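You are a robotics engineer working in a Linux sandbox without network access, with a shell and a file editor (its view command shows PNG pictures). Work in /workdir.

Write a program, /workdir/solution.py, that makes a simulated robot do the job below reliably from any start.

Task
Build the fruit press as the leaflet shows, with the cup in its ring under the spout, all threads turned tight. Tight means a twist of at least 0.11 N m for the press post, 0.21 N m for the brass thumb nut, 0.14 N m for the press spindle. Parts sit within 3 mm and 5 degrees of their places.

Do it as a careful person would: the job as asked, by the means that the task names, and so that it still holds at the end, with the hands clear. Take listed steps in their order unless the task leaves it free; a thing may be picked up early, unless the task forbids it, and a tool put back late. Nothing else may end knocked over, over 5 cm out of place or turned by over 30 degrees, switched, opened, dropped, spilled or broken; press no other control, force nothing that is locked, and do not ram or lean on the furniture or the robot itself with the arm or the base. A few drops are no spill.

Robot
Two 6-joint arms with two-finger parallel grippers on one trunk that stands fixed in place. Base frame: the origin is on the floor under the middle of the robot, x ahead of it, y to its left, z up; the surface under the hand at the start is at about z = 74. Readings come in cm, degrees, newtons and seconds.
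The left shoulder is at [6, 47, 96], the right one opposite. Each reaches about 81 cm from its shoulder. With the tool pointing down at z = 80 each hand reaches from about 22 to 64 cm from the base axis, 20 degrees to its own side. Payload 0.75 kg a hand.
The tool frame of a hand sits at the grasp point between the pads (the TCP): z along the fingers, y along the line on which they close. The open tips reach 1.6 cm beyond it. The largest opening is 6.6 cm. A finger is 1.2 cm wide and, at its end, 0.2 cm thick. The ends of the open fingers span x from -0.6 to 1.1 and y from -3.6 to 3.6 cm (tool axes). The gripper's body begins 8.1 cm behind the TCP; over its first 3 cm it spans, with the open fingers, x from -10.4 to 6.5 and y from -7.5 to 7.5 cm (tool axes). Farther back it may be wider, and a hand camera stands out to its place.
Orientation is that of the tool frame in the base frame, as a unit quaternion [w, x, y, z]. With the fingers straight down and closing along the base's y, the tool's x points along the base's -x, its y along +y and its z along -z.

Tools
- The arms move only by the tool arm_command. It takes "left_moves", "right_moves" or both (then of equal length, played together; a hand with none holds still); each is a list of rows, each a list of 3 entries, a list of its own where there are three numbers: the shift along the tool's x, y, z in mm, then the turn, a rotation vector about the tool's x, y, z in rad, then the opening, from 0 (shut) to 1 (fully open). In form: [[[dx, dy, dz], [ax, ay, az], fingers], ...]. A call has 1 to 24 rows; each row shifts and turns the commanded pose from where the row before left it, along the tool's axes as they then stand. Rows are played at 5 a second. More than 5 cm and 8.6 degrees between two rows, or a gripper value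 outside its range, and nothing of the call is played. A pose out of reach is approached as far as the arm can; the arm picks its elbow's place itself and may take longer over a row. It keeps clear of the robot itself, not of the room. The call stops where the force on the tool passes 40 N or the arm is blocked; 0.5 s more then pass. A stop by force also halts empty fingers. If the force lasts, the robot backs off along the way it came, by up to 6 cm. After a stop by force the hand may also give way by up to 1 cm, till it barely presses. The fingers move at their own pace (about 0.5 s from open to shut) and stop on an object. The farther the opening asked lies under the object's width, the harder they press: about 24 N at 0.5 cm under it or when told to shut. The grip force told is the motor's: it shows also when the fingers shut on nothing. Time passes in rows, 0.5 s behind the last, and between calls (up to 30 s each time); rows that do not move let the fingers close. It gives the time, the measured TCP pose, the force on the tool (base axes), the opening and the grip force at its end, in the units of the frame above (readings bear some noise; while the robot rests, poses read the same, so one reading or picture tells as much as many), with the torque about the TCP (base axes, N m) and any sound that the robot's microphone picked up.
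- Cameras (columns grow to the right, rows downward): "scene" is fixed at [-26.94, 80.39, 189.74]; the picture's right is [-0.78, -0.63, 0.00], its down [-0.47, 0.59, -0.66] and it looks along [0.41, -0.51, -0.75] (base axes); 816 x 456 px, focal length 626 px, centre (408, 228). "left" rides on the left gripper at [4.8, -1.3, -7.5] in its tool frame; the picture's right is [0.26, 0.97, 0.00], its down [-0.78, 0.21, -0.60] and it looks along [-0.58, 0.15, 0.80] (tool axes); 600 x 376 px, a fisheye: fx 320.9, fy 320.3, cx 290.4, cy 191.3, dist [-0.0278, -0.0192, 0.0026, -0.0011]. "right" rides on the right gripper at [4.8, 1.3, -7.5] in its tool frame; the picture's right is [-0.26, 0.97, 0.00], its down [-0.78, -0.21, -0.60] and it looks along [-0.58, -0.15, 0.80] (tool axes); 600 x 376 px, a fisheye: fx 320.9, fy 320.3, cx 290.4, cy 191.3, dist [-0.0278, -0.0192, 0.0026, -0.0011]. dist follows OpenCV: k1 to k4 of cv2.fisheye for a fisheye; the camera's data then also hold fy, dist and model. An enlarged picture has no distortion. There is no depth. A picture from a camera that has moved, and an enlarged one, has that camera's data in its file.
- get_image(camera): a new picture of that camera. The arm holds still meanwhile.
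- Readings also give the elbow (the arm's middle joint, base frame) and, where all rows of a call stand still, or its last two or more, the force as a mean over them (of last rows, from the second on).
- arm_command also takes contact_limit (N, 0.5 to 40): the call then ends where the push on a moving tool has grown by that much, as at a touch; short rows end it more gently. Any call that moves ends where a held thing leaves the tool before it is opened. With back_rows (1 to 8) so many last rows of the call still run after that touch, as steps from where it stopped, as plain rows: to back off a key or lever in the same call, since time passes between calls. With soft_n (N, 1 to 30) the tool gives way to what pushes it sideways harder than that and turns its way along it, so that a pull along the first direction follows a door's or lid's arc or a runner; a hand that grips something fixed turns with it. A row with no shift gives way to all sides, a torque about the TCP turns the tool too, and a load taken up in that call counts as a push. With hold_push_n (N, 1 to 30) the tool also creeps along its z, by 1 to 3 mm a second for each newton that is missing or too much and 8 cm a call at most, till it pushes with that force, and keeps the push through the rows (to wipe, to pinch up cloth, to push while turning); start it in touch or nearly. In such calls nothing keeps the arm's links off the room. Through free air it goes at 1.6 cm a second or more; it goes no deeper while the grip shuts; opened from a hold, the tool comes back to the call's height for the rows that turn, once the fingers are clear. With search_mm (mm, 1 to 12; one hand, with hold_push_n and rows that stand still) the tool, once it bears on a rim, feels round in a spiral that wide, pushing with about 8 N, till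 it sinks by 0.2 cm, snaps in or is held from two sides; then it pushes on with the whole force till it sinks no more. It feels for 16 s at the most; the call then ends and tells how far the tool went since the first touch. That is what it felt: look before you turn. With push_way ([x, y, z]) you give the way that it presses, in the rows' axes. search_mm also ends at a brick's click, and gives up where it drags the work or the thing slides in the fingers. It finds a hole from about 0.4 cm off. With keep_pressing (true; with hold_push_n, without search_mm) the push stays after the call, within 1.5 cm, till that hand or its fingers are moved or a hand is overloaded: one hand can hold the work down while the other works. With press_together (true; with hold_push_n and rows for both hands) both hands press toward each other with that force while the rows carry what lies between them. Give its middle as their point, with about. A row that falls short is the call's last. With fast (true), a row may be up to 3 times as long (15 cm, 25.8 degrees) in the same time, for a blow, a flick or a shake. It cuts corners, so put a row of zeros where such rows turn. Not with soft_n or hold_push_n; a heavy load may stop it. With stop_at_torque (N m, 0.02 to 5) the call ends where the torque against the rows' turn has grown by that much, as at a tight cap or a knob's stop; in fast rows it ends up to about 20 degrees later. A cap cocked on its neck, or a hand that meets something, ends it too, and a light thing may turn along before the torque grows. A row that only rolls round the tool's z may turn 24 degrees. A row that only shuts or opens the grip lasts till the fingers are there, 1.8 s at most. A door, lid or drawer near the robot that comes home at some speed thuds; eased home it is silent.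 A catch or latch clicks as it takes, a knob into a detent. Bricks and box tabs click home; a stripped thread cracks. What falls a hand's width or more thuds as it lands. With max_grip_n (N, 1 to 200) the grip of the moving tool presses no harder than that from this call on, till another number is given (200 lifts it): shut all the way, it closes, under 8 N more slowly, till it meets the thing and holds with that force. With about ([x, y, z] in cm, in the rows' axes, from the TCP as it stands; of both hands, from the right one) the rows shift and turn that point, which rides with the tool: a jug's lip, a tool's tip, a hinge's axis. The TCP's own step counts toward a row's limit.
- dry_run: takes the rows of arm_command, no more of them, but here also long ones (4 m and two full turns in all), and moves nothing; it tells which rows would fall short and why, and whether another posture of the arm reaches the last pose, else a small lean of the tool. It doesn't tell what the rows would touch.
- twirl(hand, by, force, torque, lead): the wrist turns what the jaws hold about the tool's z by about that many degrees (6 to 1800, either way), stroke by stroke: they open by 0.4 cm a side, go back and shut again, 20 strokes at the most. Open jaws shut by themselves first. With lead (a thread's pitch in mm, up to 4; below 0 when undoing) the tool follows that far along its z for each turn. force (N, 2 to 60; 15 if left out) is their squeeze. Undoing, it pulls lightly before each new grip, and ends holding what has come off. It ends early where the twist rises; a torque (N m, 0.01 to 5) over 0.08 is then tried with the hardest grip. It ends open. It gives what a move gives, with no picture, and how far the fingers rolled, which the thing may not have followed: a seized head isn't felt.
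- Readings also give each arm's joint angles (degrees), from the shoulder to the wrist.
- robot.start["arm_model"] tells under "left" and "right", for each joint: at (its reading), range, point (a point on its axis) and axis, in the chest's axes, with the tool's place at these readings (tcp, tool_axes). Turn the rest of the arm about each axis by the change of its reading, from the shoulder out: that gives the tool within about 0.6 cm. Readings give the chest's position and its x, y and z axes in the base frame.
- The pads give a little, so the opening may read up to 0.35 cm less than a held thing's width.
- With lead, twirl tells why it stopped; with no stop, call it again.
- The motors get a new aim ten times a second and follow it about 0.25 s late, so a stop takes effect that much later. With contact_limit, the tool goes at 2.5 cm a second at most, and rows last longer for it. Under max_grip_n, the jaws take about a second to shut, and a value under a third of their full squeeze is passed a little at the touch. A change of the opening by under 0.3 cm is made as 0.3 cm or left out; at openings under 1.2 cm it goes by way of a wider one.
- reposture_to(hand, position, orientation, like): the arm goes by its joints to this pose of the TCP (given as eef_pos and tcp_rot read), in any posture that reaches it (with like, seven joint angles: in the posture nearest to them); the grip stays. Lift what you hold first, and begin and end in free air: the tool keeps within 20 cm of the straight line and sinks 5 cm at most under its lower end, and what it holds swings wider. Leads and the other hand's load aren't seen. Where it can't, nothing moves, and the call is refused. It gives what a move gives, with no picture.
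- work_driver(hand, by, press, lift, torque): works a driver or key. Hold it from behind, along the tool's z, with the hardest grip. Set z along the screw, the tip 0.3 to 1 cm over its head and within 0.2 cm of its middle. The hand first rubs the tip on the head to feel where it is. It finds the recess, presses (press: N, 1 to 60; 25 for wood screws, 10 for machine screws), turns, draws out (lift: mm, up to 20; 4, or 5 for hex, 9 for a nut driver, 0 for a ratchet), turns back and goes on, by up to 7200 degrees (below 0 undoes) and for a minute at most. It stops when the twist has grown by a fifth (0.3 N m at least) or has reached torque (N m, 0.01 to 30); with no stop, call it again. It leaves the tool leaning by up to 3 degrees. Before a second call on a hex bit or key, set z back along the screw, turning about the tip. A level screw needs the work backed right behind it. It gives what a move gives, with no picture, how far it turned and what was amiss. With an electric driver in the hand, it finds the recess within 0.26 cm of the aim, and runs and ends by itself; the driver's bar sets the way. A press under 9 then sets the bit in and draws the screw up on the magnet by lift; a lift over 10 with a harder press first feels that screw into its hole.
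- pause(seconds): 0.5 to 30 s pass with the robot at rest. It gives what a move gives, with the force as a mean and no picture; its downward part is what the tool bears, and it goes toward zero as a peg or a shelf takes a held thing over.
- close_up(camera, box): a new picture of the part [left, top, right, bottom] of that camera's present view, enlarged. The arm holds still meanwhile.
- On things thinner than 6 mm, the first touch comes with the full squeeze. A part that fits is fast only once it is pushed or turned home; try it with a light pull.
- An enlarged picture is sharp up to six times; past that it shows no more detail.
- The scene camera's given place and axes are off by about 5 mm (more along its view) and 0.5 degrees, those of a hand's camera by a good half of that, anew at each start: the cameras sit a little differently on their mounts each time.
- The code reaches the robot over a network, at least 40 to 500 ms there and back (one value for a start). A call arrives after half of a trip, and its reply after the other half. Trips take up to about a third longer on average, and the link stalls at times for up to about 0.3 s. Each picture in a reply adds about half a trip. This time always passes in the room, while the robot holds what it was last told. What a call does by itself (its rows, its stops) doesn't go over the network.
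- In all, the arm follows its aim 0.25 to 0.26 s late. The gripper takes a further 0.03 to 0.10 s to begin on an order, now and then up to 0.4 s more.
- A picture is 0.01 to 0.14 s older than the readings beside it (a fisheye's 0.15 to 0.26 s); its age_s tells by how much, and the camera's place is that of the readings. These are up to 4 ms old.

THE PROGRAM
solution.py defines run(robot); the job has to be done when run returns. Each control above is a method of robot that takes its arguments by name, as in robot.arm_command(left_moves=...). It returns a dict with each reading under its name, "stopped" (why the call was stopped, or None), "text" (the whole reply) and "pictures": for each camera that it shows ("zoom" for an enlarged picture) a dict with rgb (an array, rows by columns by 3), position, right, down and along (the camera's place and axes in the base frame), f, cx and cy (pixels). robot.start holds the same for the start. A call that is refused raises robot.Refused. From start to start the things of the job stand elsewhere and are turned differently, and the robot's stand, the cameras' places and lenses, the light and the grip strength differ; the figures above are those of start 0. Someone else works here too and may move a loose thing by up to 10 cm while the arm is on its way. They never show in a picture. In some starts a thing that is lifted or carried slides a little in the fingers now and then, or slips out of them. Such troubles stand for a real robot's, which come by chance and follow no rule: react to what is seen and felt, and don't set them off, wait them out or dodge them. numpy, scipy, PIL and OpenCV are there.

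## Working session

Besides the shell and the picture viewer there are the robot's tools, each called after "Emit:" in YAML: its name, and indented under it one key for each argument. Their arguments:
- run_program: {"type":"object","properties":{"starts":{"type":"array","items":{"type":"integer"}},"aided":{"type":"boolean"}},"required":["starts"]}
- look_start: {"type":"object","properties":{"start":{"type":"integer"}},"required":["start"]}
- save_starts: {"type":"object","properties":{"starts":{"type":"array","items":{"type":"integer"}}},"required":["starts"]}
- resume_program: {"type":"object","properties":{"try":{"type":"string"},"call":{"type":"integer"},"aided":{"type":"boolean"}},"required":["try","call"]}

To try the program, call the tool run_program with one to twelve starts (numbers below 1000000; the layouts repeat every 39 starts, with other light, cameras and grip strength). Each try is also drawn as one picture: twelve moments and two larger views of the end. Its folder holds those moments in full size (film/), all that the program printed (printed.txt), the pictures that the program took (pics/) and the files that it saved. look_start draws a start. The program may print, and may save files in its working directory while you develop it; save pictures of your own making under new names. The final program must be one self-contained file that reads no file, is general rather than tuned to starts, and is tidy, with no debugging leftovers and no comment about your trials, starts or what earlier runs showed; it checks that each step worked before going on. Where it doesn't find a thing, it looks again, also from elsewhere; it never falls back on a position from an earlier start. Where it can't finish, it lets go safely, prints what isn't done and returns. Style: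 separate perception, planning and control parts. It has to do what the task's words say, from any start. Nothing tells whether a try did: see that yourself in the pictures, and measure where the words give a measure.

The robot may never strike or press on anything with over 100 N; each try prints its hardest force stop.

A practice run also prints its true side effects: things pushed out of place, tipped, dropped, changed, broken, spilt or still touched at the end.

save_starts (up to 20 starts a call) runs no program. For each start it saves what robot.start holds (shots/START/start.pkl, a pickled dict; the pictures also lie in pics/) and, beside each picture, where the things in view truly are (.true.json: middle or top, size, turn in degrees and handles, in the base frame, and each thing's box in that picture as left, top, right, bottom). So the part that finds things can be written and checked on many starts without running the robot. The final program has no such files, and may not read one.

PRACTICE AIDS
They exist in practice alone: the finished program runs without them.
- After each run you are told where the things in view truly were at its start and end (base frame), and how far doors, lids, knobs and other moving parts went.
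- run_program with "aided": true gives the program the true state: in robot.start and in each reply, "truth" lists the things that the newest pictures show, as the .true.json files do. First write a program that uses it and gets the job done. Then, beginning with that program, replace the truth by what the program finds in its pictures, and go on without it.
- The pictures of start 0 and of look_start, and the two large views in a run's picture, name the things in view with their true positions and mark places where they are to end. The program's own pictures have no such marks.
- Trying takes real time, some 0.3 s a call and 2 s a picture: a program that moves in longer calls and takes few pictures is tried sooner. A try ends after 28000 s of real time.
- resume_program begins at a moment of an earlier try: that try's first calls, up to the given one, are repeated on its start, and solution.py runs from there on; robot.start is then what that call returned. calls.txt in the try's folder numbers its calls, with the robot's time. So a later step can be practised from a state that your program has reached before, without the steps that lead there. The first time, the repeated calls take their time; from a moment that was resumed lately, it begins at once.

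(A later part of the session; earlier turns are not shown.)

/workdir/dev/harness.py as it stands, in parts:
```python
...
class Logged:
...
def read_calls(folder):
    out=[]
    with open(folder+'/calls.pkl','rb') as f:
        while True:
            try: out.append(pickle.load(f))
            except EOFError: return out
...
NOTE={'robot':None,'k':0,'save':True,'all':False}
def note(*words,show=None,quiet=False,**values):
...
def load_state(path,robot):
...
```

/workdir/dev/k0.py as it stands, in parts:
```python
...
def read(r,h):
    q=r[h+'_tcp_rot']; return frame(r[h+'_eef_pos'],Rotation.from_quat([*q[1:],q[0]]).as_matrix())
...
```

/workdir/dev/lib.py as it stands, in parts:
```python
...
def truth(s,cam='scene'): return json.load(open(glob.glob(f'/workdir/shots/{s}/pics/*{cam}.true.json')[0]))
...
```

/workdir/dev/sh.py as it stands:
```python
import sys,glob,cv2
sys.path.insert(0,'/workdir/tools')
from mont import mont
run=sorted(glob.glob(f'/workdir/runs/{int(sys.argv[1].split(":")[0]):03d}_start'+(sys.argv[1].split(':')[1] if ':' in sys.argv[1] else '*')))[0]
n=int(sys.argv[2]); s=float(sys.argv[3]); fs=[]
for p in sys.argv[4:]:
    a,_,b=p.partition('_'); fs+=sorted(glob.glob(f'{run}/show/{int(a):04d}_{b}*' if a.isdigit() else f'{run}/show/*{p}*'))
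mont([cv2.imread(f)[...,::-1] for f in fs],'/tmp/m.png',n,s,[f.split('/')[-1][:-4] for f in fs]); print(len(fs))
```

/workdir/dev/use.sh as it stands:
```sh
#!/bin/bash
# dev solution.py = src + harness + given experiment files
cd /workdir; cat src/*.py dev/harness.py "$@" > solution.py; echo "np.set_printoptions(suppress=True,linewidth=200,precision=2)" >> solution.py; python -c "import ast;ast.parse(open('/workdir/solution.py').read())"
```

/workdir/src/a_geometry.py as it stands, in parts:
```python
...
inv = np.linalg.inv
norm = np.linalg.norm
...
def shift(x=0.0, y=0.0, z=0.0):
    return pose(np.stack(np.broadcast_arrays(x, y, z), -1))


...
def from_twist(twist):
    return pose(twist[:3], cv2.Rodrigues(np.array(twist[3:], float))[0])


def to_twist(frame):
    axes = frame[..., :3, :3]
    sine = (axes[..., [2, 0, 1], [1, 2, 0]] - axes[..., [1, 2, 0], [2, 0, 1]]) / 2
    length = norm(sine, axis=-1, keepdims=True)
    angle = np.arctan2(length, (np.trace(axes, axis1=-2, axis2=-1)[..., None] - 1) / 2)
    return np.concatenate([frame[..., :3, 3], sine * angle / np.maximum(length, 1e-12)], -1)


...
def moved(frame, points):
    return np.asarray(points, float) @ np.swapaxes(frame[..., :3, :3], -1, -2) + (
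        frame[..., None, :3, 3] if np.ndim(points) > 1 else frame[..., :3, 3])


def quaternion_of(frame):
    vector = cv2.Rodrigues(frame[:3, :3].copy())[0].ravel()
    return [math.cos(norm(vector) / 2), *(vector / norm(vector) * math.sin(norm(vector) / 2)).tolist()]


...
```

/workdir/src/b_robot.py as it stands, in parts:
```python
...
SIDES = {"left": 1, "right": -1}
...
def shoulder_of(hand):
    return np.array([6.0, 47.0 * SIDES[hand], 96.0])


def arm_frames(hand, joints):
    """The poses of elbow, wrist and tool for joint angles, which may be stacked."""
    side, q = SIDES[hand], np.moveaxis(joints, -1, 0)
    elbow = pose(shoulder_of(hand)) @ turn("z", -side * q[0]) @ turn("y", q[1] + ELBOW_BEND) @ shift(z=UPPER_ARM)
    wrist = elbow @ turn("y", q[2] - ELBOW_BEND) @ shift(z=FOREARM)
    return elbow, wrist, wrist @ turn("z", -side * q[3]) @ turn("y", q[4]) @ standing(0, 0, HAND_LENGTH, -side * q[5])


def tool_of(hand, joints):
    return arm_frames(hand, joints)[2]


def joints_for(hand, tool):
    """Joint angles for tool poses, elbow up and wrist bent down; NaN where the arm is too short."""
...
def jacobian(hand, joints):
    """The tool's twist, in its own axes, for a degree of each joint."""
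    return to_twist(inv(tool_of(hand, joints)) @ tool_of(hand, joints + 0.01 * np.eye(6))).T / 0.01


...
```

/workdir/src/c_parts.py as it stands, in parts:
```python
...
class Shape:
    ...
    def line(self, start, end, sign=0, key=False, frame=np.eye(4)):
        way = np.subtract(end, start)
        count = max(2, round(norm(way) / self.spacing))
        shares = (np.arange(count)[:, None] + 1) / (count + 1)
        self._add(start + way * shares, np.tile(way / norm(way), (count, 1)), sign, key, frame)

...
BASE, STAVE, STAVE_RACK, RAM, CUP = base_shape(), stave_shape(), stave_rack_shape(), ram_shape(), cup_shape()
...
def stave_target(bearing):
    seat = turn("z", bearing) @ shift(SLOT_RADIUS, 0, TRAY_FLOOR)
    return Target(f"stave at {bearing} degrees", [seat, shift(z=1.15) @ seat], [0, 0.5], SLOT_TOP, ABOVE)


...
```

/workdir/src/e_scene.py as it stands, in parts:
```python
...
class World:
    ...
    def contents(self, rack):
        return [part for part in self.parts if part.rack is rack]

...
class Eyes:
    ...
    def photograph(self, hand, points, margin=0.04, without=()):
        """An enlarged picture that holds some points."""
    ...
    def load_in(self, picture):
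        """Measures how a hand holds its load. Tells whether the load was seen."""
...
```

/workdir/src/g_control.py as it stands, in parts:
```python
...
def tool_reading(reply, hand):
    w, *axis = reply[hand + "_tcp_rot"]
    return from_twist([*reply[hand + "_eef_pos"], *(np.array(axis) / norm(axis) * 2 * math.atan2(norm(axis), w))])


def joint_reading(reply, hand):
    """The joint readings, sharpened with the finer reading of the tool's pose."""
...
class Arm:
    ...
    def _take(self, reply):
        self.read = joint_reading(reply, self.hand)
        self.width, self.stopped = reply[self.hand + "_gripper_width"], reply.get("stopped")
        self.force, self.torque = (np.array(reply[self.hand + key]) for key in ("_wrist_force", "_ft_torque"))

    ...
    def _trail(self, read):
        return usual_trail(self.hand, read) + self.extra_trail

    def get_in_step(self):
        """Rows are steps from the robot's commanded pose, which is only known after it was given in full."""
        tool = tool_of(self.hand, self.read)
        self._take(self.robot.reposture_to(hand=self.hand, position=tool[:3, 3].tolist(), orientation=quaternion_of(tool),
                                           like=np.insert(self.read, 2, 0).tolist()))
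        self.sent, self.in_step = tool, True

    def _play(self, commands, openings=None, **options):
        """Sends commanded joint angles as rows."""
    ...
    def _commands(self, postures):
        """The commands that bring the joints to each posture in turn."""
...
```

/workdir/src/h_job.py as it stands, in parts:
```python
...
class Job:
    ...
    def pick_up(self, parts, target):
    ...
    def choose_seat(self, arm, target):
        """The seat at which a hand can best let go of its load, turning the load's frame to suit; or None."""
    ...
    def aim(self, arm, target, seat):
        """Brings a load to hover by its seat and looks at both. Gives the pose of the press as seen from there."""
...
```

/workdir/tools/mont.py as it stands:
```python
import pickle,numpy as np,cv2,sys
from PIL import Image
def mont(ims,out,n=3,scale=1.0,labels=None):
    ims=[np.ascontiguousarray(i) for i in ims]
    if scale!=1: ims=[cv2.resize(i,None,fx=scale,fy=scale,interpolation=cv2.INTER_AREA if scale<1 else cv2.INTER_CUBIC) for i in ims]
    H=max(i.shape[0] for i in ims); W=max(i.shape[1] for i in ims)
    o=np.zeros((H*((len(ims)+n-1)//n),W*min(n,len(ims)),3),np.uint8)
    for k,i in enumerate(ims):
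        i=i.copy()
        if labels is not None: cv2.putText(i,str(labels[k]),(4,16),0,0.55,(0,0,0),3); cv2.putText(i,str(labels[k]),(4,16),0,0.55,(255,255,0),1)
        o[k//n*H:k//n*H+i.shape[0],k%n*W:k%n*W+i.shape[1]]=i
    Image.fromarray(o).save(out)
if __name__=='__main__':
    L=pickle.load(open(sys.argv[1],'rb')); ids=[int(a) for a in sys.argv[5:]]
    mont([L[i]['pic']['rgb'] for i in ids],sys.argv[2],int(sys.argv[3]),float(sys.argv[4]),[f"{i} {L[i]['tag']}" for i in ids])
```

```bash
cd /workdir && export OMP_NUM_THREADS=1 OPENBLAS_NUM_THREADS=1 && cat > dev/t24.py <<'EOF'
exec(open('/workdir/dev/lib.py').read())
def series(folder,hand):
    C=read_calls(folder); sent=None; out=[]
    for i,(n,kw,e) in enumerate(C):
        if n=='reposture_to' and kw['hand']==hand: sent=tool_reading({hand+'_tcp_rot':kw['orientation'],hand+'_eef_pos':kw['position']},hand)
        if n=='arm_command' and hand+'_moves' in kw and sent is not None:
            for r in kw[hand+'_moves']: sent=sent@from_twist(np.r_[np.array(r[0])/10,r[1]])
            q=joint_reading(e,hand); T=tool_of(hand,q); J=jacobian(hand,q)*180/np.pi
            w=np.r_[T[:3,:3].T@e[hand+'_wrist_force']/100,T[:3,:3].T@e[hand+'_ft_torque']]
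            out.append((i+1,q,joints_for(hand,sent)-q,J.T@w))
    return out
for folder in sys.argv[1:]:
  for hand in SIDES:
    S=series(folder,hand); q,tr,tau=(np.array([s[k] for s in S]) for k in (1,2,3)); print(folder,hand,len(S))
    el,wr,T=arm_frames(hand,q); out=norm((wr[:,:3,3]-shoulder_of(hand))[:,:2],axis=1); eo=norm((el[:,:3,3]-shoulder_of(hand))[:,:2],axis=1)*np.sign(q[:,1]+11.3)
    for j in range(6):
        A=np.c_[tau[:,j],np.ones(len(q))]
        if j in(1,2): A=np.c_[A,out-eo,eo] if j==1 else np.c_[A,out-eo]
        c,*_=np.linalg.lstsq(A,tr[:,j],rcond=None); print(j,'deg/Nm',np.round(c,4).tolist(),'res %.2f'%np.std(tr[:,j]-A@c),'tau pct',np.percentile(tau[:,j],[5,25,50,75,95]))
EOF
python dev/t24.py runs/016_start23 runs/013_start34; python - <<'EOF'
exec(open('/workdir/dev/lib.py').read())
C=read_calls('/workdir/runs/016_start23'); print(C[78][2]['text'])
EOF
```

```text
runs/016_start23 left 69
0 deg/Nm [-0.1203, 0.035] res 0.17 tau pct [-0.68 -0.3  -0.12  0.17  0.45]
1 deg/Nm [-0.1813, 2.2139, -0.1152, -0.0083] res 0.94 tau pct [-6.35 -0.34  0.18  0.84  1.37]
2 deg/Nm [-0.2249, -2.0706, 0.0639] res 0.48 tau pct [-4.15 -1.36  0.24  1.14  1.83]
3 deg/Nm [-0.032, 0.0131] res 0.17 tau pct [-0.23 -0.13 -0.01  0.07  0.23]
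4 deg/Nm [0.0257, -0.183] res 0.37 tau pct [-1.89 -0.89 -0.04  0.9   1.43]
5 deg/Nm [-4.4764, -0.0349] res 0.24 tau pct [-0.06 -0.02 -0.    0.01  0.04]
runs/016_start23 right 13
0 deg/Nm [0.0453, -0.0568] res 0.19 tau pct [-0.2  -0.01  0.11  0.42  0.81]
1 deg/Nm [0.534, 6.1044, -0.2535, 0.0231] res 0.52 tau pct [-0.63  0.07  0.25  0.4   0.76]
2 deg/Nm [-0.3652, 0.4737, -0.0268] res 0.29 tau pct [-1.41 -0.52  0.77  1.2   1.56]
3 deg/Nm [-2.2459, 0.3062] res 0.60 tau pct [-0.05  0.01  0.05  0.12  0.23]
4 deg/Nm [0.1565, -0.238] res 0.30 tau pct [-0.84 -0.41  0.4   0.92  1.23]
5 deg/Nm [4.1143, -0.2336] res 0.61 tau pct [-0.05 -0.03 -0.01  0.02  0.05]
runs/013_start34 left 18
0 deg/Nm [-0.3254, 0.0315] res 0.19 tau pct [-0.34 -0.2  -0.04  0.12  0.34]
1 deg/Nm [0.357, 0.2626, -0.0309, -0.0207] res 0.50 tau pct [-0.24  0.01  0.12  0.32  1.04]
2 deg/Nm [-0.4322, 3.8955, -0.1474] res 0.17 tau pct [-1.17 -0.69  0.09  0.76  1.6 ]
3 deg/Nm [0.3865, -0.022] res 0.37 tau pct [-0.23 -0.05  0.04  0.07  0.23]
4 deg/Nm [0.0828, -0.1403] res 0.19 tau pct [-0.81 -0.45 -0.03  0.29  1.04]
5 deg/Nm [1.2898, 0.159] res 0.27 tau pct [-0.03 -0.02 -0.    0.    0.04]
runs/013_start34 right 18
0 deg/Nm [-0.0883, -0.8264] res 3.13 tau pct [-0.33 -0.22  0.13  0.23  0.85]
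1 deg/Nm [-0.817, 54.4066, -1.9749, 0.1578] res 1.30 tau pct [-0.86 -0.34  0.06  0.31  0.39]
2 deg/Nm [-0.4398, -10.992, 0.3621] res 0.55 tau pct [-1.4  -0.94 -0.74  0.4   1.17]
3 deg/Nm [8.1337, 0.4347] res 0.92 tau pct [-0.17 -0.09 -0.03  0.05  0.15]
4 deg/Nm [0.2097, 0.2016] res 1.34 tau pct [-1.21 -0.74 -0.18  0.51  1.13]
5 deg/Nm [-3.2339, 0.0526] res 0.21 tau pct [-0.02 -0.01 -0.    0.01  0.05]
t: 161.3
left_eef_pos: [51.59, 5.78, 90.56]
left_tcp_rot: [0.136, 0.616, 0.775, -0.034]
left_wrist_force: [0.4, -0.6, 19.4]
left_ft_torque: [0.12, 0.29, -0.03]
left_gripper_width: 0.88
left_gripper_force: 32.9
left_joint angles: [41.1, 47.4, 0.0, 46.8, 3.3, 70.1, -36.6]
left_elbow: [25.7, 29.79, 111.9]
right_eef_pos: [30.56, -41.38, 118.6]
right_tcp_rot: [0.108, -0.115, 0.987, -0.012]
right_wrist_force: [-0.1, 0.0, -0.3]
right_ft_torque: [0.02, -0.02, 0.05]
right_gripper_width: 6.6
right_gripper_force: 0.0
right_joint angles: [15.4, -23.3, 0.0, 89.3, -3.2, 101.9, 1.0]
right_elbow: [-0.22, -48.69, 125.88]
left joints allow a turn about the tool's z of: [130.0, -210.0]
chest position: [-0.02, -0.02, 96.0]
chest axes: [[1.0, 0.0, 0.0004], [0.0, 1.0, 0.0], [-0.0004, 0.0, 1.0]]
```

```bash
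cd /workdir && python - <<'EOF'
import re
p='src/g_control.py'; s=open(p).read()
s=s.replace("""        tool = tool_of(self.hand, self.read)
        self._take(self.robot.reposture_to(hand=self.hand, position=tool[:3, 3].tolist(), orientation=quaternion_of(tool),
                                           like=np.insert(self.read, 2, 0).tolist()))""","""        command = self.read + self._trail(self.read).mean(0)
        tool = tool_of(self.hand, command)
        self._take(self.robot.reposture_to(hand=self.hand, position=tool[:3, 3].tolist(), orientation=quaternion_of(tool),
                                           like=np.insert(command, 2, 0).tolist()))""")
open(p,'w').write(s)
p='src/c_parts.py'; s=open(p).read()
s=s.replace("count = max(2, round(norm(way) / self.spacing))\n        shares","count = max(3, round(norm(way) / self.spacing))\n        shares")
open(p,'w').write(s)
EOF
cat > dev/e11.py <<'EOF'
def rel(arm,press,seat): return to_twist(inv(press@seat)@arm.load_pose)*[1,1,1,57,57,57]
def run(robot):
    robot=NOTE['robot']=Logged(robot,65); job=load_state('/workdir/runs/016_start23/state/65_stave54.pkl',robot); W=job.world
    target=stave_target(-18); arm=job.pick_up(W.contents(W.stave_rack),target); seat=job.choose_seat(arm,target); part=arm.load
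    for mode in ('search','dither'):
      for dx,dy in ((0.3,0),(0,0.35),(-0.3,0),(0,-0.35)):
        press=job.aim(arm,target,seat)
        def tool_at(h,x=0,y=0): return press@shift(z=h-seat[2,3])@seat@shift(x,y)@inv(part.in_tool)
        arm.line(tool_at(target.mouth+0.3,dx,dy),0.25); t0=robot.t
        note('TRIAL',mode,dx,dy,at=rel(arm,press,seat),force=arm.force)
        if mode=='search':
            way=(-arm.tool[2,:3]).tolist()
            r=robot.arm_command(**{arm.hand+'_moves':[[[0,0,0],[0,0,0],0]]*2},hold_push_n=8,search_mm=5,push_way=way); arm._take(r)
            note('  searched',at=rel(arm,press,seat),force=arm.force,t=robot.t-t0,text=[l for l in r['text'].split('\n') if not l.startswith(('left_','right_','chest','t:'))])
            arm.get_in_step(); note('  instep',at=rel(arm,press,seat),force=arm.force)
        else:
            arm.line(tool_at(target.mouth-0.45,dx,dy),0.15,free=False); note('  down',at=rel(arm,press,seat),force=arm.force)
            for loop in range(3):
                if rel(arm,press,seat)[2]<1.55: break
                a=(np.arange(8)+1)/8*2*np.pi; r=0.15*(loop+a/2/np.pi)+0.1
                arm._play(arm._commands(joints_for(arm.hand,np.array([tool_at(target.mouth-0.45,dx+u*np.cos(v),dy+u*np.sin(v)) for u,v in zip(r,a)]))))
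                note('  loop',loop,at=rel(arm,press,seat),force=arm.force,t=robot.t-t0)
        job.eyes.load_in(job.eyes.photograph(arm.hand,moved(arm.load_pose,STAVE.corners),0.2))
        arm.line(shift(z=2.5)@arm.tool,0.25,free=False)
EOF
dev/use.sh dev/e11.py
```

```text
(no output)
```

Emit:
resume_program:
  try: "016_start23"
  call: 65
  aided: true

```text
start 23: the program ran to its end; ended at 289 s after 72 calls; force stops 0; side effects: fp stave is still touched; picture: runs/017_start23/film.png
truly, at the start (base frame, cm): oak stave middle [53.6, 41.9, 79.7], turned -99.0 degrees; oak stave middle [53.0, 37.8, 79.7], turned -99.0 degrees; oak stave middle [52.3, 33.6, 79.7], turned -99.0 degrees; oak stave middle [51.6, 29.5, 79.7], turned -99.0 degrees; oak stave middle [50.9, 25.3, 79.7], turned -99.0 degrees; oak stave middle [59.2, 41.0, 79.7], turned -99.0 degrees; oak stave middle [58.5, 36.9, 79.7], turned -99.0 degrees; oak stave middle [57.8, 32.7, 79.7], turned -99.0 degrees; oak stave middle [57.1, 28.6, 79.7], turned -99.0 degrees; oak stave middle [56.5, 24.4, 79.7], turned -99.0 degrees; basket hoop middle [56.4, -28.4, 74.8], turned -36.0 degrees; pressing ram middle [37.7, 30.0, 79.6], turned -80.0 degrees; press yoke middle [30.6, -24.9, 75.0], turned -89.0 degrees; enamel juice cup middle [36.4, 42.1, 75.7], turned -166.0 degrees; press post middle [38.3, -14.4, 83.7], turned -88.0 degrees; brass thumb nut middle [38.5, -19.3, 77.5], turned -88.0 degrees
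truly, at the end (base frame, cm): oak stave middle [53.6, 41.9, 79.7], turned -99.0 degrees; oak stave middle [52.9, 37.8, 79.7], turned -99.0 degrees; oak stave middle [52.3, 33.7, 79.7], turned -99.0 degrees; oak stave middle [51.6, 29.5, 79.7], turned -99.0 degrees; oak stave middle [51.9, 2.7, 88.8], turned 160.0 degrees; oak stave middle [59.1, 41.0, 79.7], turned -99.0 degrees; oak stave middle [58.5, 36.9, 79.7], turned -99.0 degrees; oak stave middle [57.8, 32.7, 79.7], turned -99.0 degrees; oak stave middle [57.1, 28.6, 79.7], turned -99.0 degrees; oak stave middle [49.5, 9.7, 84.6], turned -125.0 degrees; basket hoop middle [56.4, -28.4, 74.8], turned -36.0 degrees; pressing ram middle [37.7, 30.0, 79.6], turned -80.0 degrees; press yoke middle [30.6, -24.9, 75.0], turned -89.0 degrees; enamel juice cup middle [36.4, 42.1, 75.7], turned -166.0 degrees; press post middle [38.3, -14.4, 83.7], turned -88.0 degrees; brass thumb nut middle [38.5, -19.3, 77.5], turned -88.0 degrees
   STOP 77 stopped in row 2 (left hand): it sank and bears again, or is held from two sides; the commanded pose is now the measured one
   STOP 91 stopped in row 2 (left hand): it sank and bears again, or is held from two sides; the commanded pose is now the measured one
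```

```bash
cd /workdir && cat runs/017_start23/notes.txt | cut -c1-420; cat runs/017_start23/printed.txt | head -20
```

```text
[65] pick stave 10 left cost=0.90 width=1.00 at=[0.   0.14 8.56] tilt=45.09
[67] locate stave rack support=0.86 seen=426 err=[ 0.01 -0.2  -0.01 -0.11  0.09 -0.4 ]
[67] locate stave 10 support=0.94 seen=69 err=[-0.   -0.04  0.01 -0.07  0.01  0.18]
[70] settle tries=1 off=0.06
[71] closed stave 10 width=0.88 wanted=1.00 error=[-0.05 -0.01  0.03  0.14  0.07 -0.02] grip=32.90
[72] seat stave at -18 degrees cost=0.39 seat=0
[75] load stave 10 support=0.81 seen=64 err=[-0.14 -0.03 -0.04 -0.55 -0.1  -0.24]
[75] press in support=0.77 seen=215 err=[ 0.1  -0.02 -0.07 -0.1  -0.28  0.2 ]
[76] TRIAL search 0.3 0 at=[ 0.35  0.16  1.98  0.05 -0.13 -0.12] force=[-6.9  5.1 -0.5]
[77]   searched at=[ 0.13 -0.23 -0.04 -2.15 -0.62  0.17] force=[ 6.2 -2.8  4.5] t=17.90 text=["left joints allow a turn about the tool's z of: [80.0, -260.0]", 'the left tool went since the first touch: [-0.55, 0.21, -2.02]', 'stopped in row 2 (left hand): it sank and bears again, or is held from two sides; the commanded pose is now the measured one']
[78]   instep at=[ 0.06 -0.19  0.   -1.95 -0.64 -0.13] force=[-4.   1.8 -0.7]
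[79] load stave 10 support=0.71 seen=46 err=[-0.04  0.01  0.05  0.78  2.92 -0.26]
[82] load stave 10 support=0.66 seen=61 err=[-0.05  0.02 -0.09  0.    3.9  -1.13]
[82] press in support=0.79 seen=174 err=[0.01 0.03 0.12 0.13 0.15 0.22]
[83] TRIAL search 0 0.35 at=[-0.03  0.56  2.07  0.45  0.13  0.14] force=[0.8 0.  0. ]
[84]   searched at=[-0.14  0.4  -0.11 -0.47  1.11 -1.47] force=[ 5.6 -2.4 10.4] t=18.40 text=["left joints allow a turn about the tool's z of: [80.0, -270.0]", 'the left tool went since the first touch: [-0.15, -0.06, -0.29]']
[85]   instep at=[-0.14  0.38 -0.09 -0.59  1.32 -1.05] force=[-1.2  0.4  2.2]
[86] load stave 10 support=0.85 seen=48 err=[-0.21  0.01 -0.05 -2.1  -1.15  0.35]
[89] load stave 10 support=0.84 seen=62 err=[-0.02  0.01  0.02  0.04 -0.09 -0.16]
[89] press in support=0.79 seen=251 err=[ 0.03 -0.03 -0.    0.32 -0.04  0.03]
[90] TRIAL search -0.3 0 at=[-0.42  0.13  2.02  0.22  0.45 -0.2 ] force=[ 9.4 -4.8 -0.8]
[91]   searched at=[0.13 0.02 0.1  0.26 0.29 0.84] force=[ 3.8 -2.2  1.2] t=4.90 text=["left joints allow a turn about the tool's z of: [80.0, -260.0]", 'the left tool went since the first touch: [0.03, -0.17, -1.67]', 'stopped in row 2 (left hand): it sank and bears again, or is held from two sides; the commanded pose is now the measured one']
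[92]   instep at=[0.12 0.03 0.1  0.28 0.3  0.79] force=[ 0.  -0.5  0.6]
[93] load stave 10 support=0.91 seen=53 err=[-0.02  0.01 -0.06  0.22 -0.22 -0.44]
[96] load stave 10 support=0.96 seen=62 err=[-0.   -0.01  0.01 -0.13 -0.08  0.4 ]
[96] press in support=0.79 seen=245 err=[ 0.09 -0.03  0.1   0.19 -0.11  0.22]
[97] TRIAL search 0 -0.35 at=[ 0.17 -0.33  2.29  0.1  -0.4   0.03] force=[-6.4  4.8  0.5]
[98]   searched at=[ 0.5  -0.59  1.63 -1.5   0.45  0.66] force=[ 1.   0.  11.2] t=17.70 text=["left joints allow a turn about the tool's z of: [80.0, -260.0]", 'the left tool went since the first touch: [0.17, -0.02, -0.17]']
[99]   instep at=[ 0.42 -0.62  1.65 -1.58  0.83  0.87] force=[ 4.7 -2.2  1.8]
[100] load stave 10 support=0.82 seen=67 err=[-0.11  0.03 -0.15  0.78  0.51 -1.89]
[103] load stave 10 support=0.56 seen=65 err=[-0.02  0.03 -0.1   0.13  0.03 -0.25]
[103] press in support=0.79 seen=235 err=[ 0.08  0.08 -0.01  0.29 -0.11  0.21]
[104] TRIAL dither 0.3 0 at=[ 0.48  0.13  2.23  0.14 -0.36  0.04] force=[-6.5  3.8 -0.6]
[105]   down at=[ 0.56 -0.05  2.01 -1.01 -0.02  0.89] force=[ 4.9 -0.3 12.3]
[106]   loop 0 at=[ 0.59 -0.15  2.03 -0.52  0.03 -0.2 ] force=[-4.2  2.9  5.5] t=3.60
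[107]   loop 1 at=[ 0.67 -0.15  2.01 -0.35  0.12 -0.44] force=[-6.4  2.6  5.5] t=5.80
[108]   loop 2 at=[ 0.74 -0.28  2.03 -0.44 -0.05 -0.17] force=[-7.7  4.2  3.3] t=8.00
[109] load stave 10 support=0.75 seen=67 err=[ 0.   -0.03  0.04 -0.87 -0.26  1.79]
[112] load stave 10 support=0.82 seen=67 err=[ 0.04 -0.01 -0.04 -0.1  -0.56  0.03]
[112] press in support=0.81 seen=231 err=[ 0.05 -0.06  0.11  0.12 -0.1   0.18]
[113] TRIAL dither 0 0.35 at=[-0.16  0.44  1.86  0.14  0.36 -0.29] force=[-0.3  0.8  2.8]
[114]   down at=[-0.05  0.42  1.85  0.01  0.31 -0.01] force=[-1.4  1.   4.9]
[115]   loop 0 at=[ 0.13  0.1   1.7  -0.05 -0.04 -0.34] force=[-7.4  2.6  1.9] t=3.40
[116]   loop 1 at=[ 0.12  0.05  1.66 -0.04  0.58 -0.13] force=[-8.7  5.5  2.8] t=5.50
[117]   loop 2 at=[ 0.16 -0.03  1.62  0.06  0.85  0.09] force=[-8.2  4.8  1.5] t=7.70
[118] load stave 10 support=0.80 seen=67 err=[-0.03 -0.02  0.03  0.26  1.28 -0.18]
[121] load stave 10 support=0.80 seen=60 err=[-0.13  0.01 -0.04 -0.07  0.75  0.02]
[121] press in support=0.82 seen=230 err=[ 0.03 -0.05  0.1   0.14 -0.01  0.25]
[122] TRIAL dither -0.3 0 at=[-0.3   0.09  2.09  0.19 -0.   -0.04] force=[ 8.8 -4.3 -1.8]
[123]   down at=[-0.27 -0.02  1.95 -0.48  0.29  0.5 ] force=[ 1.9 -0.3  8.6]
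[124]   loop 0 at=[-0.07 -0.12  1.97 -0.38 -0.06 -0.25] force=[-8.1  4.5  3.7] t=3.70
[125]   loop 1 at=[ 0.04 -0.26  1.93 -0.41  0.04 -0.38] force=[-8.4  3.3  2.9] t=5.90
[126]   loop 2 at=[ 0.06 -0.42  1.92 -0.37 -0.   -0.35] force=[-7.6  3.6  2.8] t=8.10
[127] load stave 10 support=0.79 seen=58 err=[-0.01 -0.   -0.02 -0.09  0.61  0.18]
[130] load stave 10 support=0.81 seen=58 err=[ 0.01 -0.   -0.01  0.   -0.12  0.09]
[130] press in support=0.81 seen=200 err=[-0.03  0.09 -0.31  0.23  0.12  0.35]
[131] TRIAL dither 0 -0.35 at=[-0.   -0.17  2.37 -0.24  0.07 -0.01] force=[-2.9  2.7  2.7]
[132]   down at=[ 0.19 -0.33  2.33 -0.88 -0.13  0.31] force=[-3.1  3.3  8.1]
[133]   loop 0 at=[ 0.37 -0.47  2.35 -0.66 -0.1   0.18] force=[-8.2  6.1  7.7] t=3.80
[134]   loop 1 at=[ 0.38 -0.59  2.36 -0.79  0.47  0.09] force=[ 1.3  0.6 11.1] t=5.90
[135]   loop 2 at=[ 0.43 -0.62  2.33 -0.74  0.42  0.14] force=[-8.5  5.5  7.5] t=8.10
[136] load stave 10 support=0.84 seen=60 err=[-0.04  0.02  0.01  0.35  0.43 -0.91]
   STOP 77 stopped in row 2 (left hand): it sank and bears again, or is held from two sides; the commanded pose is now the measured one
   STOP 91 stopped in row 2 (left hand): it sank and bears again, or is held from two sides; the commanded pose is now the measured one
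```

```bash
cd /workdir && python dev/sh.py 17 3 0.85 75 103_load 130 136 && python - <<'EOF'
exec(open('/workdir/dev/lib.py').read())
C=read_calls('/workdir/runs/017_start23')
for i,(n,kw,e) in enumerate(C[:12]): print(i+66,n,[k for k in e if not k.startswith(('left','right','chest'))])
print(str(C[9][2].get('truth'))[:900])
EOF
```

```text
6
66 arm_command ['stopped', 'text', 't', 'truth', 'pictures']
67 close_up ['stopped', 'text', '1.35 times; it has an f, cx and cy of its own', 'truth', 'pictures']
68 arm_command ['stopped', 'text', 't', 'truth', 'pictures']
69 arm_command ['stopped', 'text', 't', 'truth', 'pictures']
70 arm_command ['stopped', 'text', 't', 'truth', 'pictures']
71 arm_command ['stopped', 'text', 't', 'truth', 'pictures']
72 arm_command ['stopped', 'text', 't', 'truth', 'pictures']
73 arm_command ['stopped', 'text', 't', 'truth', 'pictures']
74 arm_command ['stopped', 'text', 't', 'truth', 'pictures']
75 close_up ['stopped', 'text', '1.02 times; it has an f, cx and cy of its own', 'truth', 'pictures']
76 arm_command ['stopped', 'text', 't', 'truth', 'pictures']
77 arm_command ['stopped', 'text', 't', 'the left tool went since the first touch', 'stopped in row 2 (left hand)', 'truth', 'pictures']
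[{'name': 'oak stave', 'centre': [53.6, 41.9, 79.7], 'size': [1.0, 2.9, 9.8], 'yaw': -99.0, 'tilt': 0, 'foot_top_z': [74.8, 84.6]}, {'name': 'oak stave', 'centre': [52.9, 37.8, 79.7], 'size': [1.0, 2.9, 9.8], 'yaw': -99.0, 'tilt': 0, 'foot_top_z': [74.8, 84.6]}, {'name': 'oak stave', 'centre': [52.3, 33.7, 79.7], 'size': [1.0, 2.9, 9.8], 'yaw': -99.0, 'tilt': 0, 'foot_top_z': [74.8, 84.6]}, {'name': 'oak stave', 'centre': [51.6, 29.5, 79.7], 'size': [1.0, 2.9, 9.8], 'yaw': -99.0, 'tilt': 0, 'foot_top_z': [74.8, 84.6]}, {'name': 'oak stave', 'centre': [51.3, 3.1, 87.3], 'size': [1.0, 2.9, 9.8], 'yaw': 162.0, 'tilt': 0, 'foot_top_z': [82.4, 92.3]}, {'name': 'oak stave', 'centre': [59.1, 41.0, 79.7], 'size': [1.0, 2.9, 9.8], 'yaw': -99.0, 'tilt': 0, 'foot_top_z': [74.8, 84.6]}, {'name': 'oak stave', 'centre': [58.5, 36.9, 79.7], 'size': [1.0, 2.9, 9.8], 'yaw': -99.0, 'tilt': 0, 'foot_top_z'
```

View /tmp/m.png

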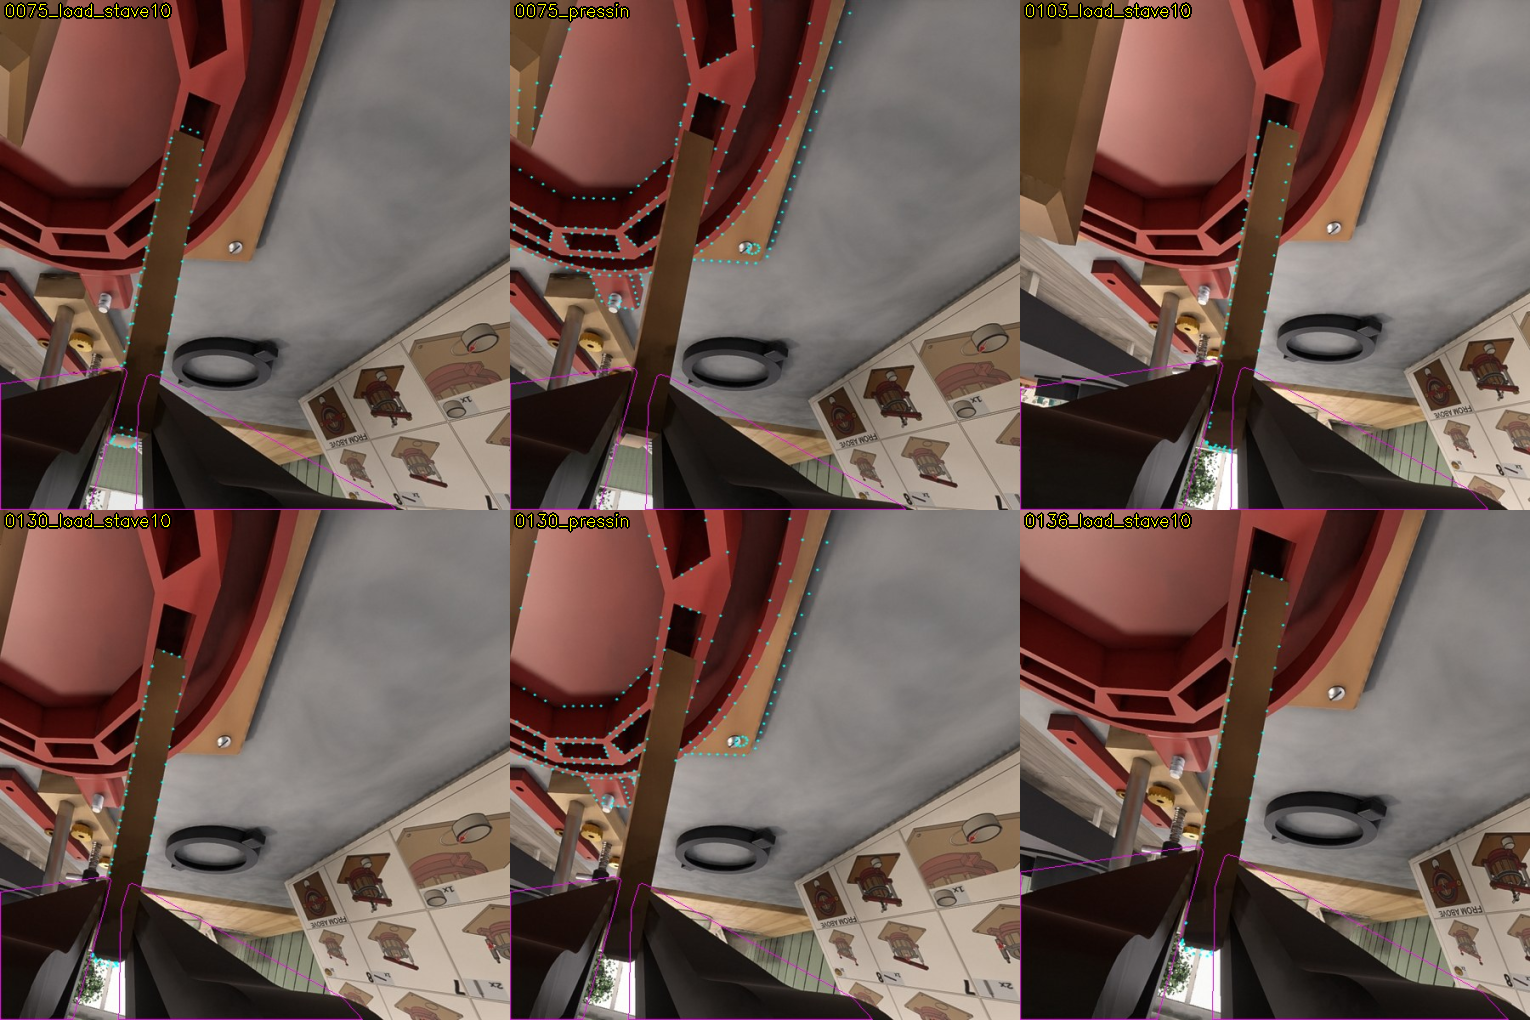

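```bash
cd /workdir && python dev/sh.py 16 3 0.85 6 11 17 29 38 43 && python - <<'EOF'
exec(open('/workdir/dev/lib.py').read())
from collections import Counter
c=Counter()
for s in range(39):
    t=truth(s); t=t['things'] if isinstance(t,dict) else t
    for o in {(o['name'],tuple(o['size'])) for o in t}: c[o]+=1
for k in sorted(c): print(k,c[k])
EOF
```

```text
6
('basket hoop', (14.3, 17.6, 1.6)) 39
('brass thumb nut', (3.0, 3.0, 1.5)) 39
('enamel juice cup', (5.6, 5.5, 3.4)) 39
('oak stave', (1.0, 2.9, 9.8)) 39
('press post', (1.8, 1.8, 13.8)) 39
('press yoke', (24.8, 3.0, 2.0)) 39
('pressing ram', (9.8, 9.8, 11.2)) 39
```

View /tmp/m.png

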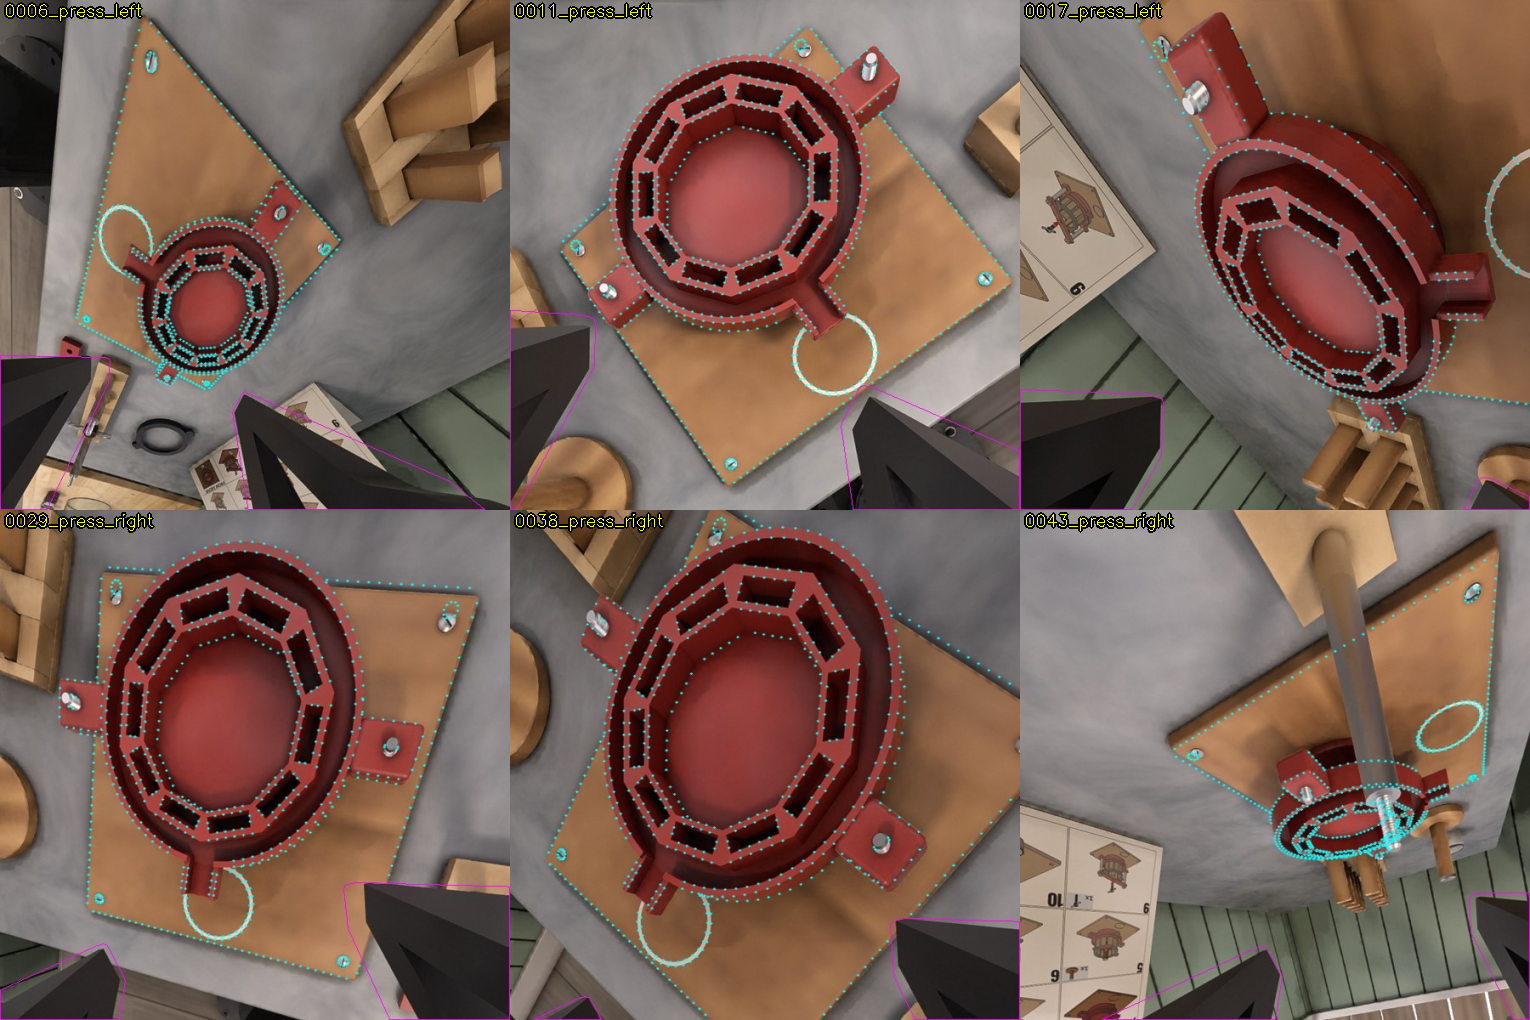

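```bash
cd /workdir && cat dev/m1.py; cat dev/m2.py | head -40; ls runs; ls runs/013_start34 runs/013_start14 runs/015_start23 runs/015_start23/state
```

```text
"""parametric measuring on calibrated pictures"""
exec(open('/workdir/dev/lib.py').read())
def measure(pics,make,par,fixed,frame,reaches=(30,20,12,8,5,3.5,2.5,2.5),doubt=spread([1,1,.3],[1,1,10]),slack=spread(0.07,0.15)):
    par=dict(par); free=[k for k in par if k not in fixed]; own=[np.zeros(6) for _ in pics]; f0=frame; p0=dict(par)
    for reach in reaches:
      for it in range(2):
        N=len(free)+6+6*len(pics); A=np.zeros((N,N)); B=np.zeros(N); shapes=[make(**par)]+[make(**{**par,k:par[k]+1e-5}) for k in free]; sup=[]
        for i,p in enumerate(pics):
            F=frame@from_twist(own[i]); view=inv(p.camera)@F; outs=[s.outline(inv(view)[:3,3]) for s in shapes]; P,Wy,sg=outs[0]
            sh=p.shows(F,P,shapes[0].solids); loc=moved(view,P[sh]); px=p.pixels(loc); al=p.pixels(loc+0.01*Wy[sh]@view[:3,:3].T)-px
            n=al[:,::-1]*[1,-1]/norm(al,axis=1,keepdims=True); off,con=p.edges_across(px,n,sg[sh],reach)
            pull=np.c_[n,-(n*loc[:,:2]).sum(1)/loc[:,2]]*p.focal/loc[:,2:]@view[:3,:3]; J=np.zeros((len(off),N)); R=np.c_[pull,np.cross(P[sh],pull)]
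            for k in range(len(free)):
                if len(outs[k+1][0])==len(P): J[:,k]=((outs[k+1][0]-P)[sh]*pull).sum(1)/1e-5
            o=len(free); J[:,o:o+6]=R; J[:,o+6+6*i:o+12+6*i]=R
            w=((con-2)/6).clip(0,1)/(1+(off/(0.5*reach))**2)**2/(0.45*reach)**2; A+=J.T@(J*w[:,None]); B+=J.T@(w*off); s=slice(o+6+6*i,o+12+6*i); A[s,s]+=inv(slack); B[s]-=inv(slack)@own[i]
            sup.append(round(float((np.sqrt(((con-2)/6).clip(0,1))*np.exp(-.5*(off/1.2)**2)).mean()),2))
        A[o:o+6,o:o+6]+=inv(doubt); B[o:o+6]-=inv(doubt)@to_twist(inv(f0)@frame); A[range(o),range(o)]+=1/0.3**2; B[:o]-=np.array([par[k]-p0[k] for k in free])/0.3**2
        x=np.linalg.solve(A,B)
        for k,name in enumerate(free): par[name]+=x[k]
        frame=frame@from_twist(x[o:o+6]); own=[a+x[o+6+6*i:o+12+6*i] for i,a in enumerate(own)]
    sd=np.sqrt(np.diag(inv(A)))
    print(' '.join('%s=%.3f(%.0f)'%(k,par[k],1000*sd[i]) for i,k in enumerate(free)),'| at',frame[:3,3],'yaw %.1f lean %.1f'%(yaw_of(frame),lean_of(frame)),sup)
    return [draw(p,[(make(**par),frame@from_twist(a))]) for p,a in zip(pics,own)],frame,par
def pic(e):
    p=Picture(e['data']); p.camera=e['camera']; p.covered=e['covered']; p.hiders=e['hiders']; return p
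exec(open('/workdir/dev/m1.py').read())
L=pickle.load(open('runs/015_start23/parts.pkl','rb')); P=[pic(e) for e in L]
def ram(R,h,r,rc,hc,H,rt):
    s=Shape(0.25,0); s.rod(R,(0,h)); s.side(r,(h,hc)); s.circle(r,h); s.rod(rc,(hc,H-0.08)); s.circle(rt,H); return s
def cup(r,R,hr,H,ri):
    s=Shape(0.25,0); s.side(r,(0,hr),r-.1); s.circle(r,0.05); s.rod(R,(hr,H),ri); return s
def hoop(R,ri,H,e,E,z0,z1,zi):
    s=Shape(0.3,180); s.side(R,(0,H),6.6); s.solids.append(tube(R,(zi,H),ri)); s.circle(R,0); s.circle(R,H); s.circle(ri,H); s.circle(ri,zi)
    for side in (1,-1): s.box(both(e),sorted((side*7.05,side*E)),(z0,z1))
    return s
def post(R,h,r,H,rt):
    s=Shape(0.25,0); s.rod(R,(0,h)); s.side(r,(h,H-.1)); s.circle(rt,H); return s
def nut(R,rb,h,H,ri,rt):
    s=Shape(0.2,0); s.rod(rb,(0,h)); s.side(R,(h+.1,H-.1)); s.circle(rt,H); s.circle(ri,H); return s
def rack(a,b,H,p1,p2,n1,n2):
    s=Shape(0.4,180); s.box(both(a),both(b),(0,H)); return s.joined([(post(.9,11.3,.38,13.8,.3),shift(x,0,2.8)) for x in (p1,p2)]+[(nut(1.45,1.0,.4,1.5,.42,1.4),shift(x,0,2.8)) for x in (n1,n2)])
def spindle(r,R,h0,H,rt,rb,zb,lb):
    s=Shape(0.25,180); s.side(r,(2,h0)); s.rod(R,(h0,H-.15)); s.circle(rt,H)
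    for side in (1,-1): s.side(rb,(1.2,lb-.1),frame=shift(z=zb)@turn('y',side*90)); s.circle(rb-.1,lb,frame=shift(z=zb)@turn('y',side*90))
    return s
ims=[]
ims+=measure(P[0:5],ram,dict(R=4.9,h=1.15,r=1.2,rc=1.3,hc=10.8,H=11.2,rt=1.2),['H'],L[0]['pose'])[0][1:3]
ims+=measure(P[5:10],cup,dict(r=2.7,R=2.78,hr=3.1,H=3.4,ri=2.5),['H'],L[5]['pose'])[0][1:3]
ims+=measure(P[10:15],hoop,dict(R=7.15,ri=5.1,H=1.6,e=1.05,E=8.8,z0=0.,z1=1.6,zi=1.2),['H'],L[10]['pose'])[0][1:3]
i,F,_=measure(P[15:20],rack,dict(a=12.5,b=2.3,H=2.8,p1=10.3,p2=-10.3,n1=5.3,n2=-5.3),['H'],L[15]['pose']@shift(0.6),reaches=(12,8,5,3.5,2.5,2.5)); ims+=i[:2]
ims+=measure(P[20:25],spindle,dict(r=.7,R=1.2,h0=7.3,H=9.2,rt=1.05,rb=.45,zb=8.2,lb=4.0),[],F@SPINDLE_SEAT@turn('z',90),doubt=spread([.5,.5,.001],[2,2,10]),reaches=(40,30,20,12,8,5,3.5,2.5,2.5))[0][:4]
ims+=measure(P[26:30],post,dict(R=.9,h=11.0,r=.38,H=13.8,rt=.3),['H'],F@shift(-10.3,0,2.8))[0][1:3]
ims+=measure([P[30],P[32],P[33],P[34]],nut,dict(R=1.48,rb=1.0,h=.4,H=1.5,ri=.42,rt=1.4),['H'],F@shift(-5.3,0,2.8),reaches=(50,40,30,20,12,8,5,3.5))[0][1:3]
mont(ims,'/tmp/a.png',4,0.7)
003_start2
004_start2
005_start34
006_start34
007_start11
007_start22
008_start34
009_start22
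010_start34
011_start34
012_start34
013_start14
013_start23
013_start34
014_start1
014_start10
014_start23
015_start23
016_start23
017_start23
runs/013_start14:
calls.pkl
calls.txt
film
film.png
notes.txt
pics
printed.txt
show
solution.py
state

runs/013_start34:
calls.pkl
calls.txt
film
film.png
notes.txt
pics
printed.txt
show
solution.py
state

runs/015_start23:
calls.pkl
calls.txt
film
film.png
notes.txt
parts.pkl
pics
printed.txt
show
solution.py
state

runs/015_start23/state:
63_survey.pkl
```

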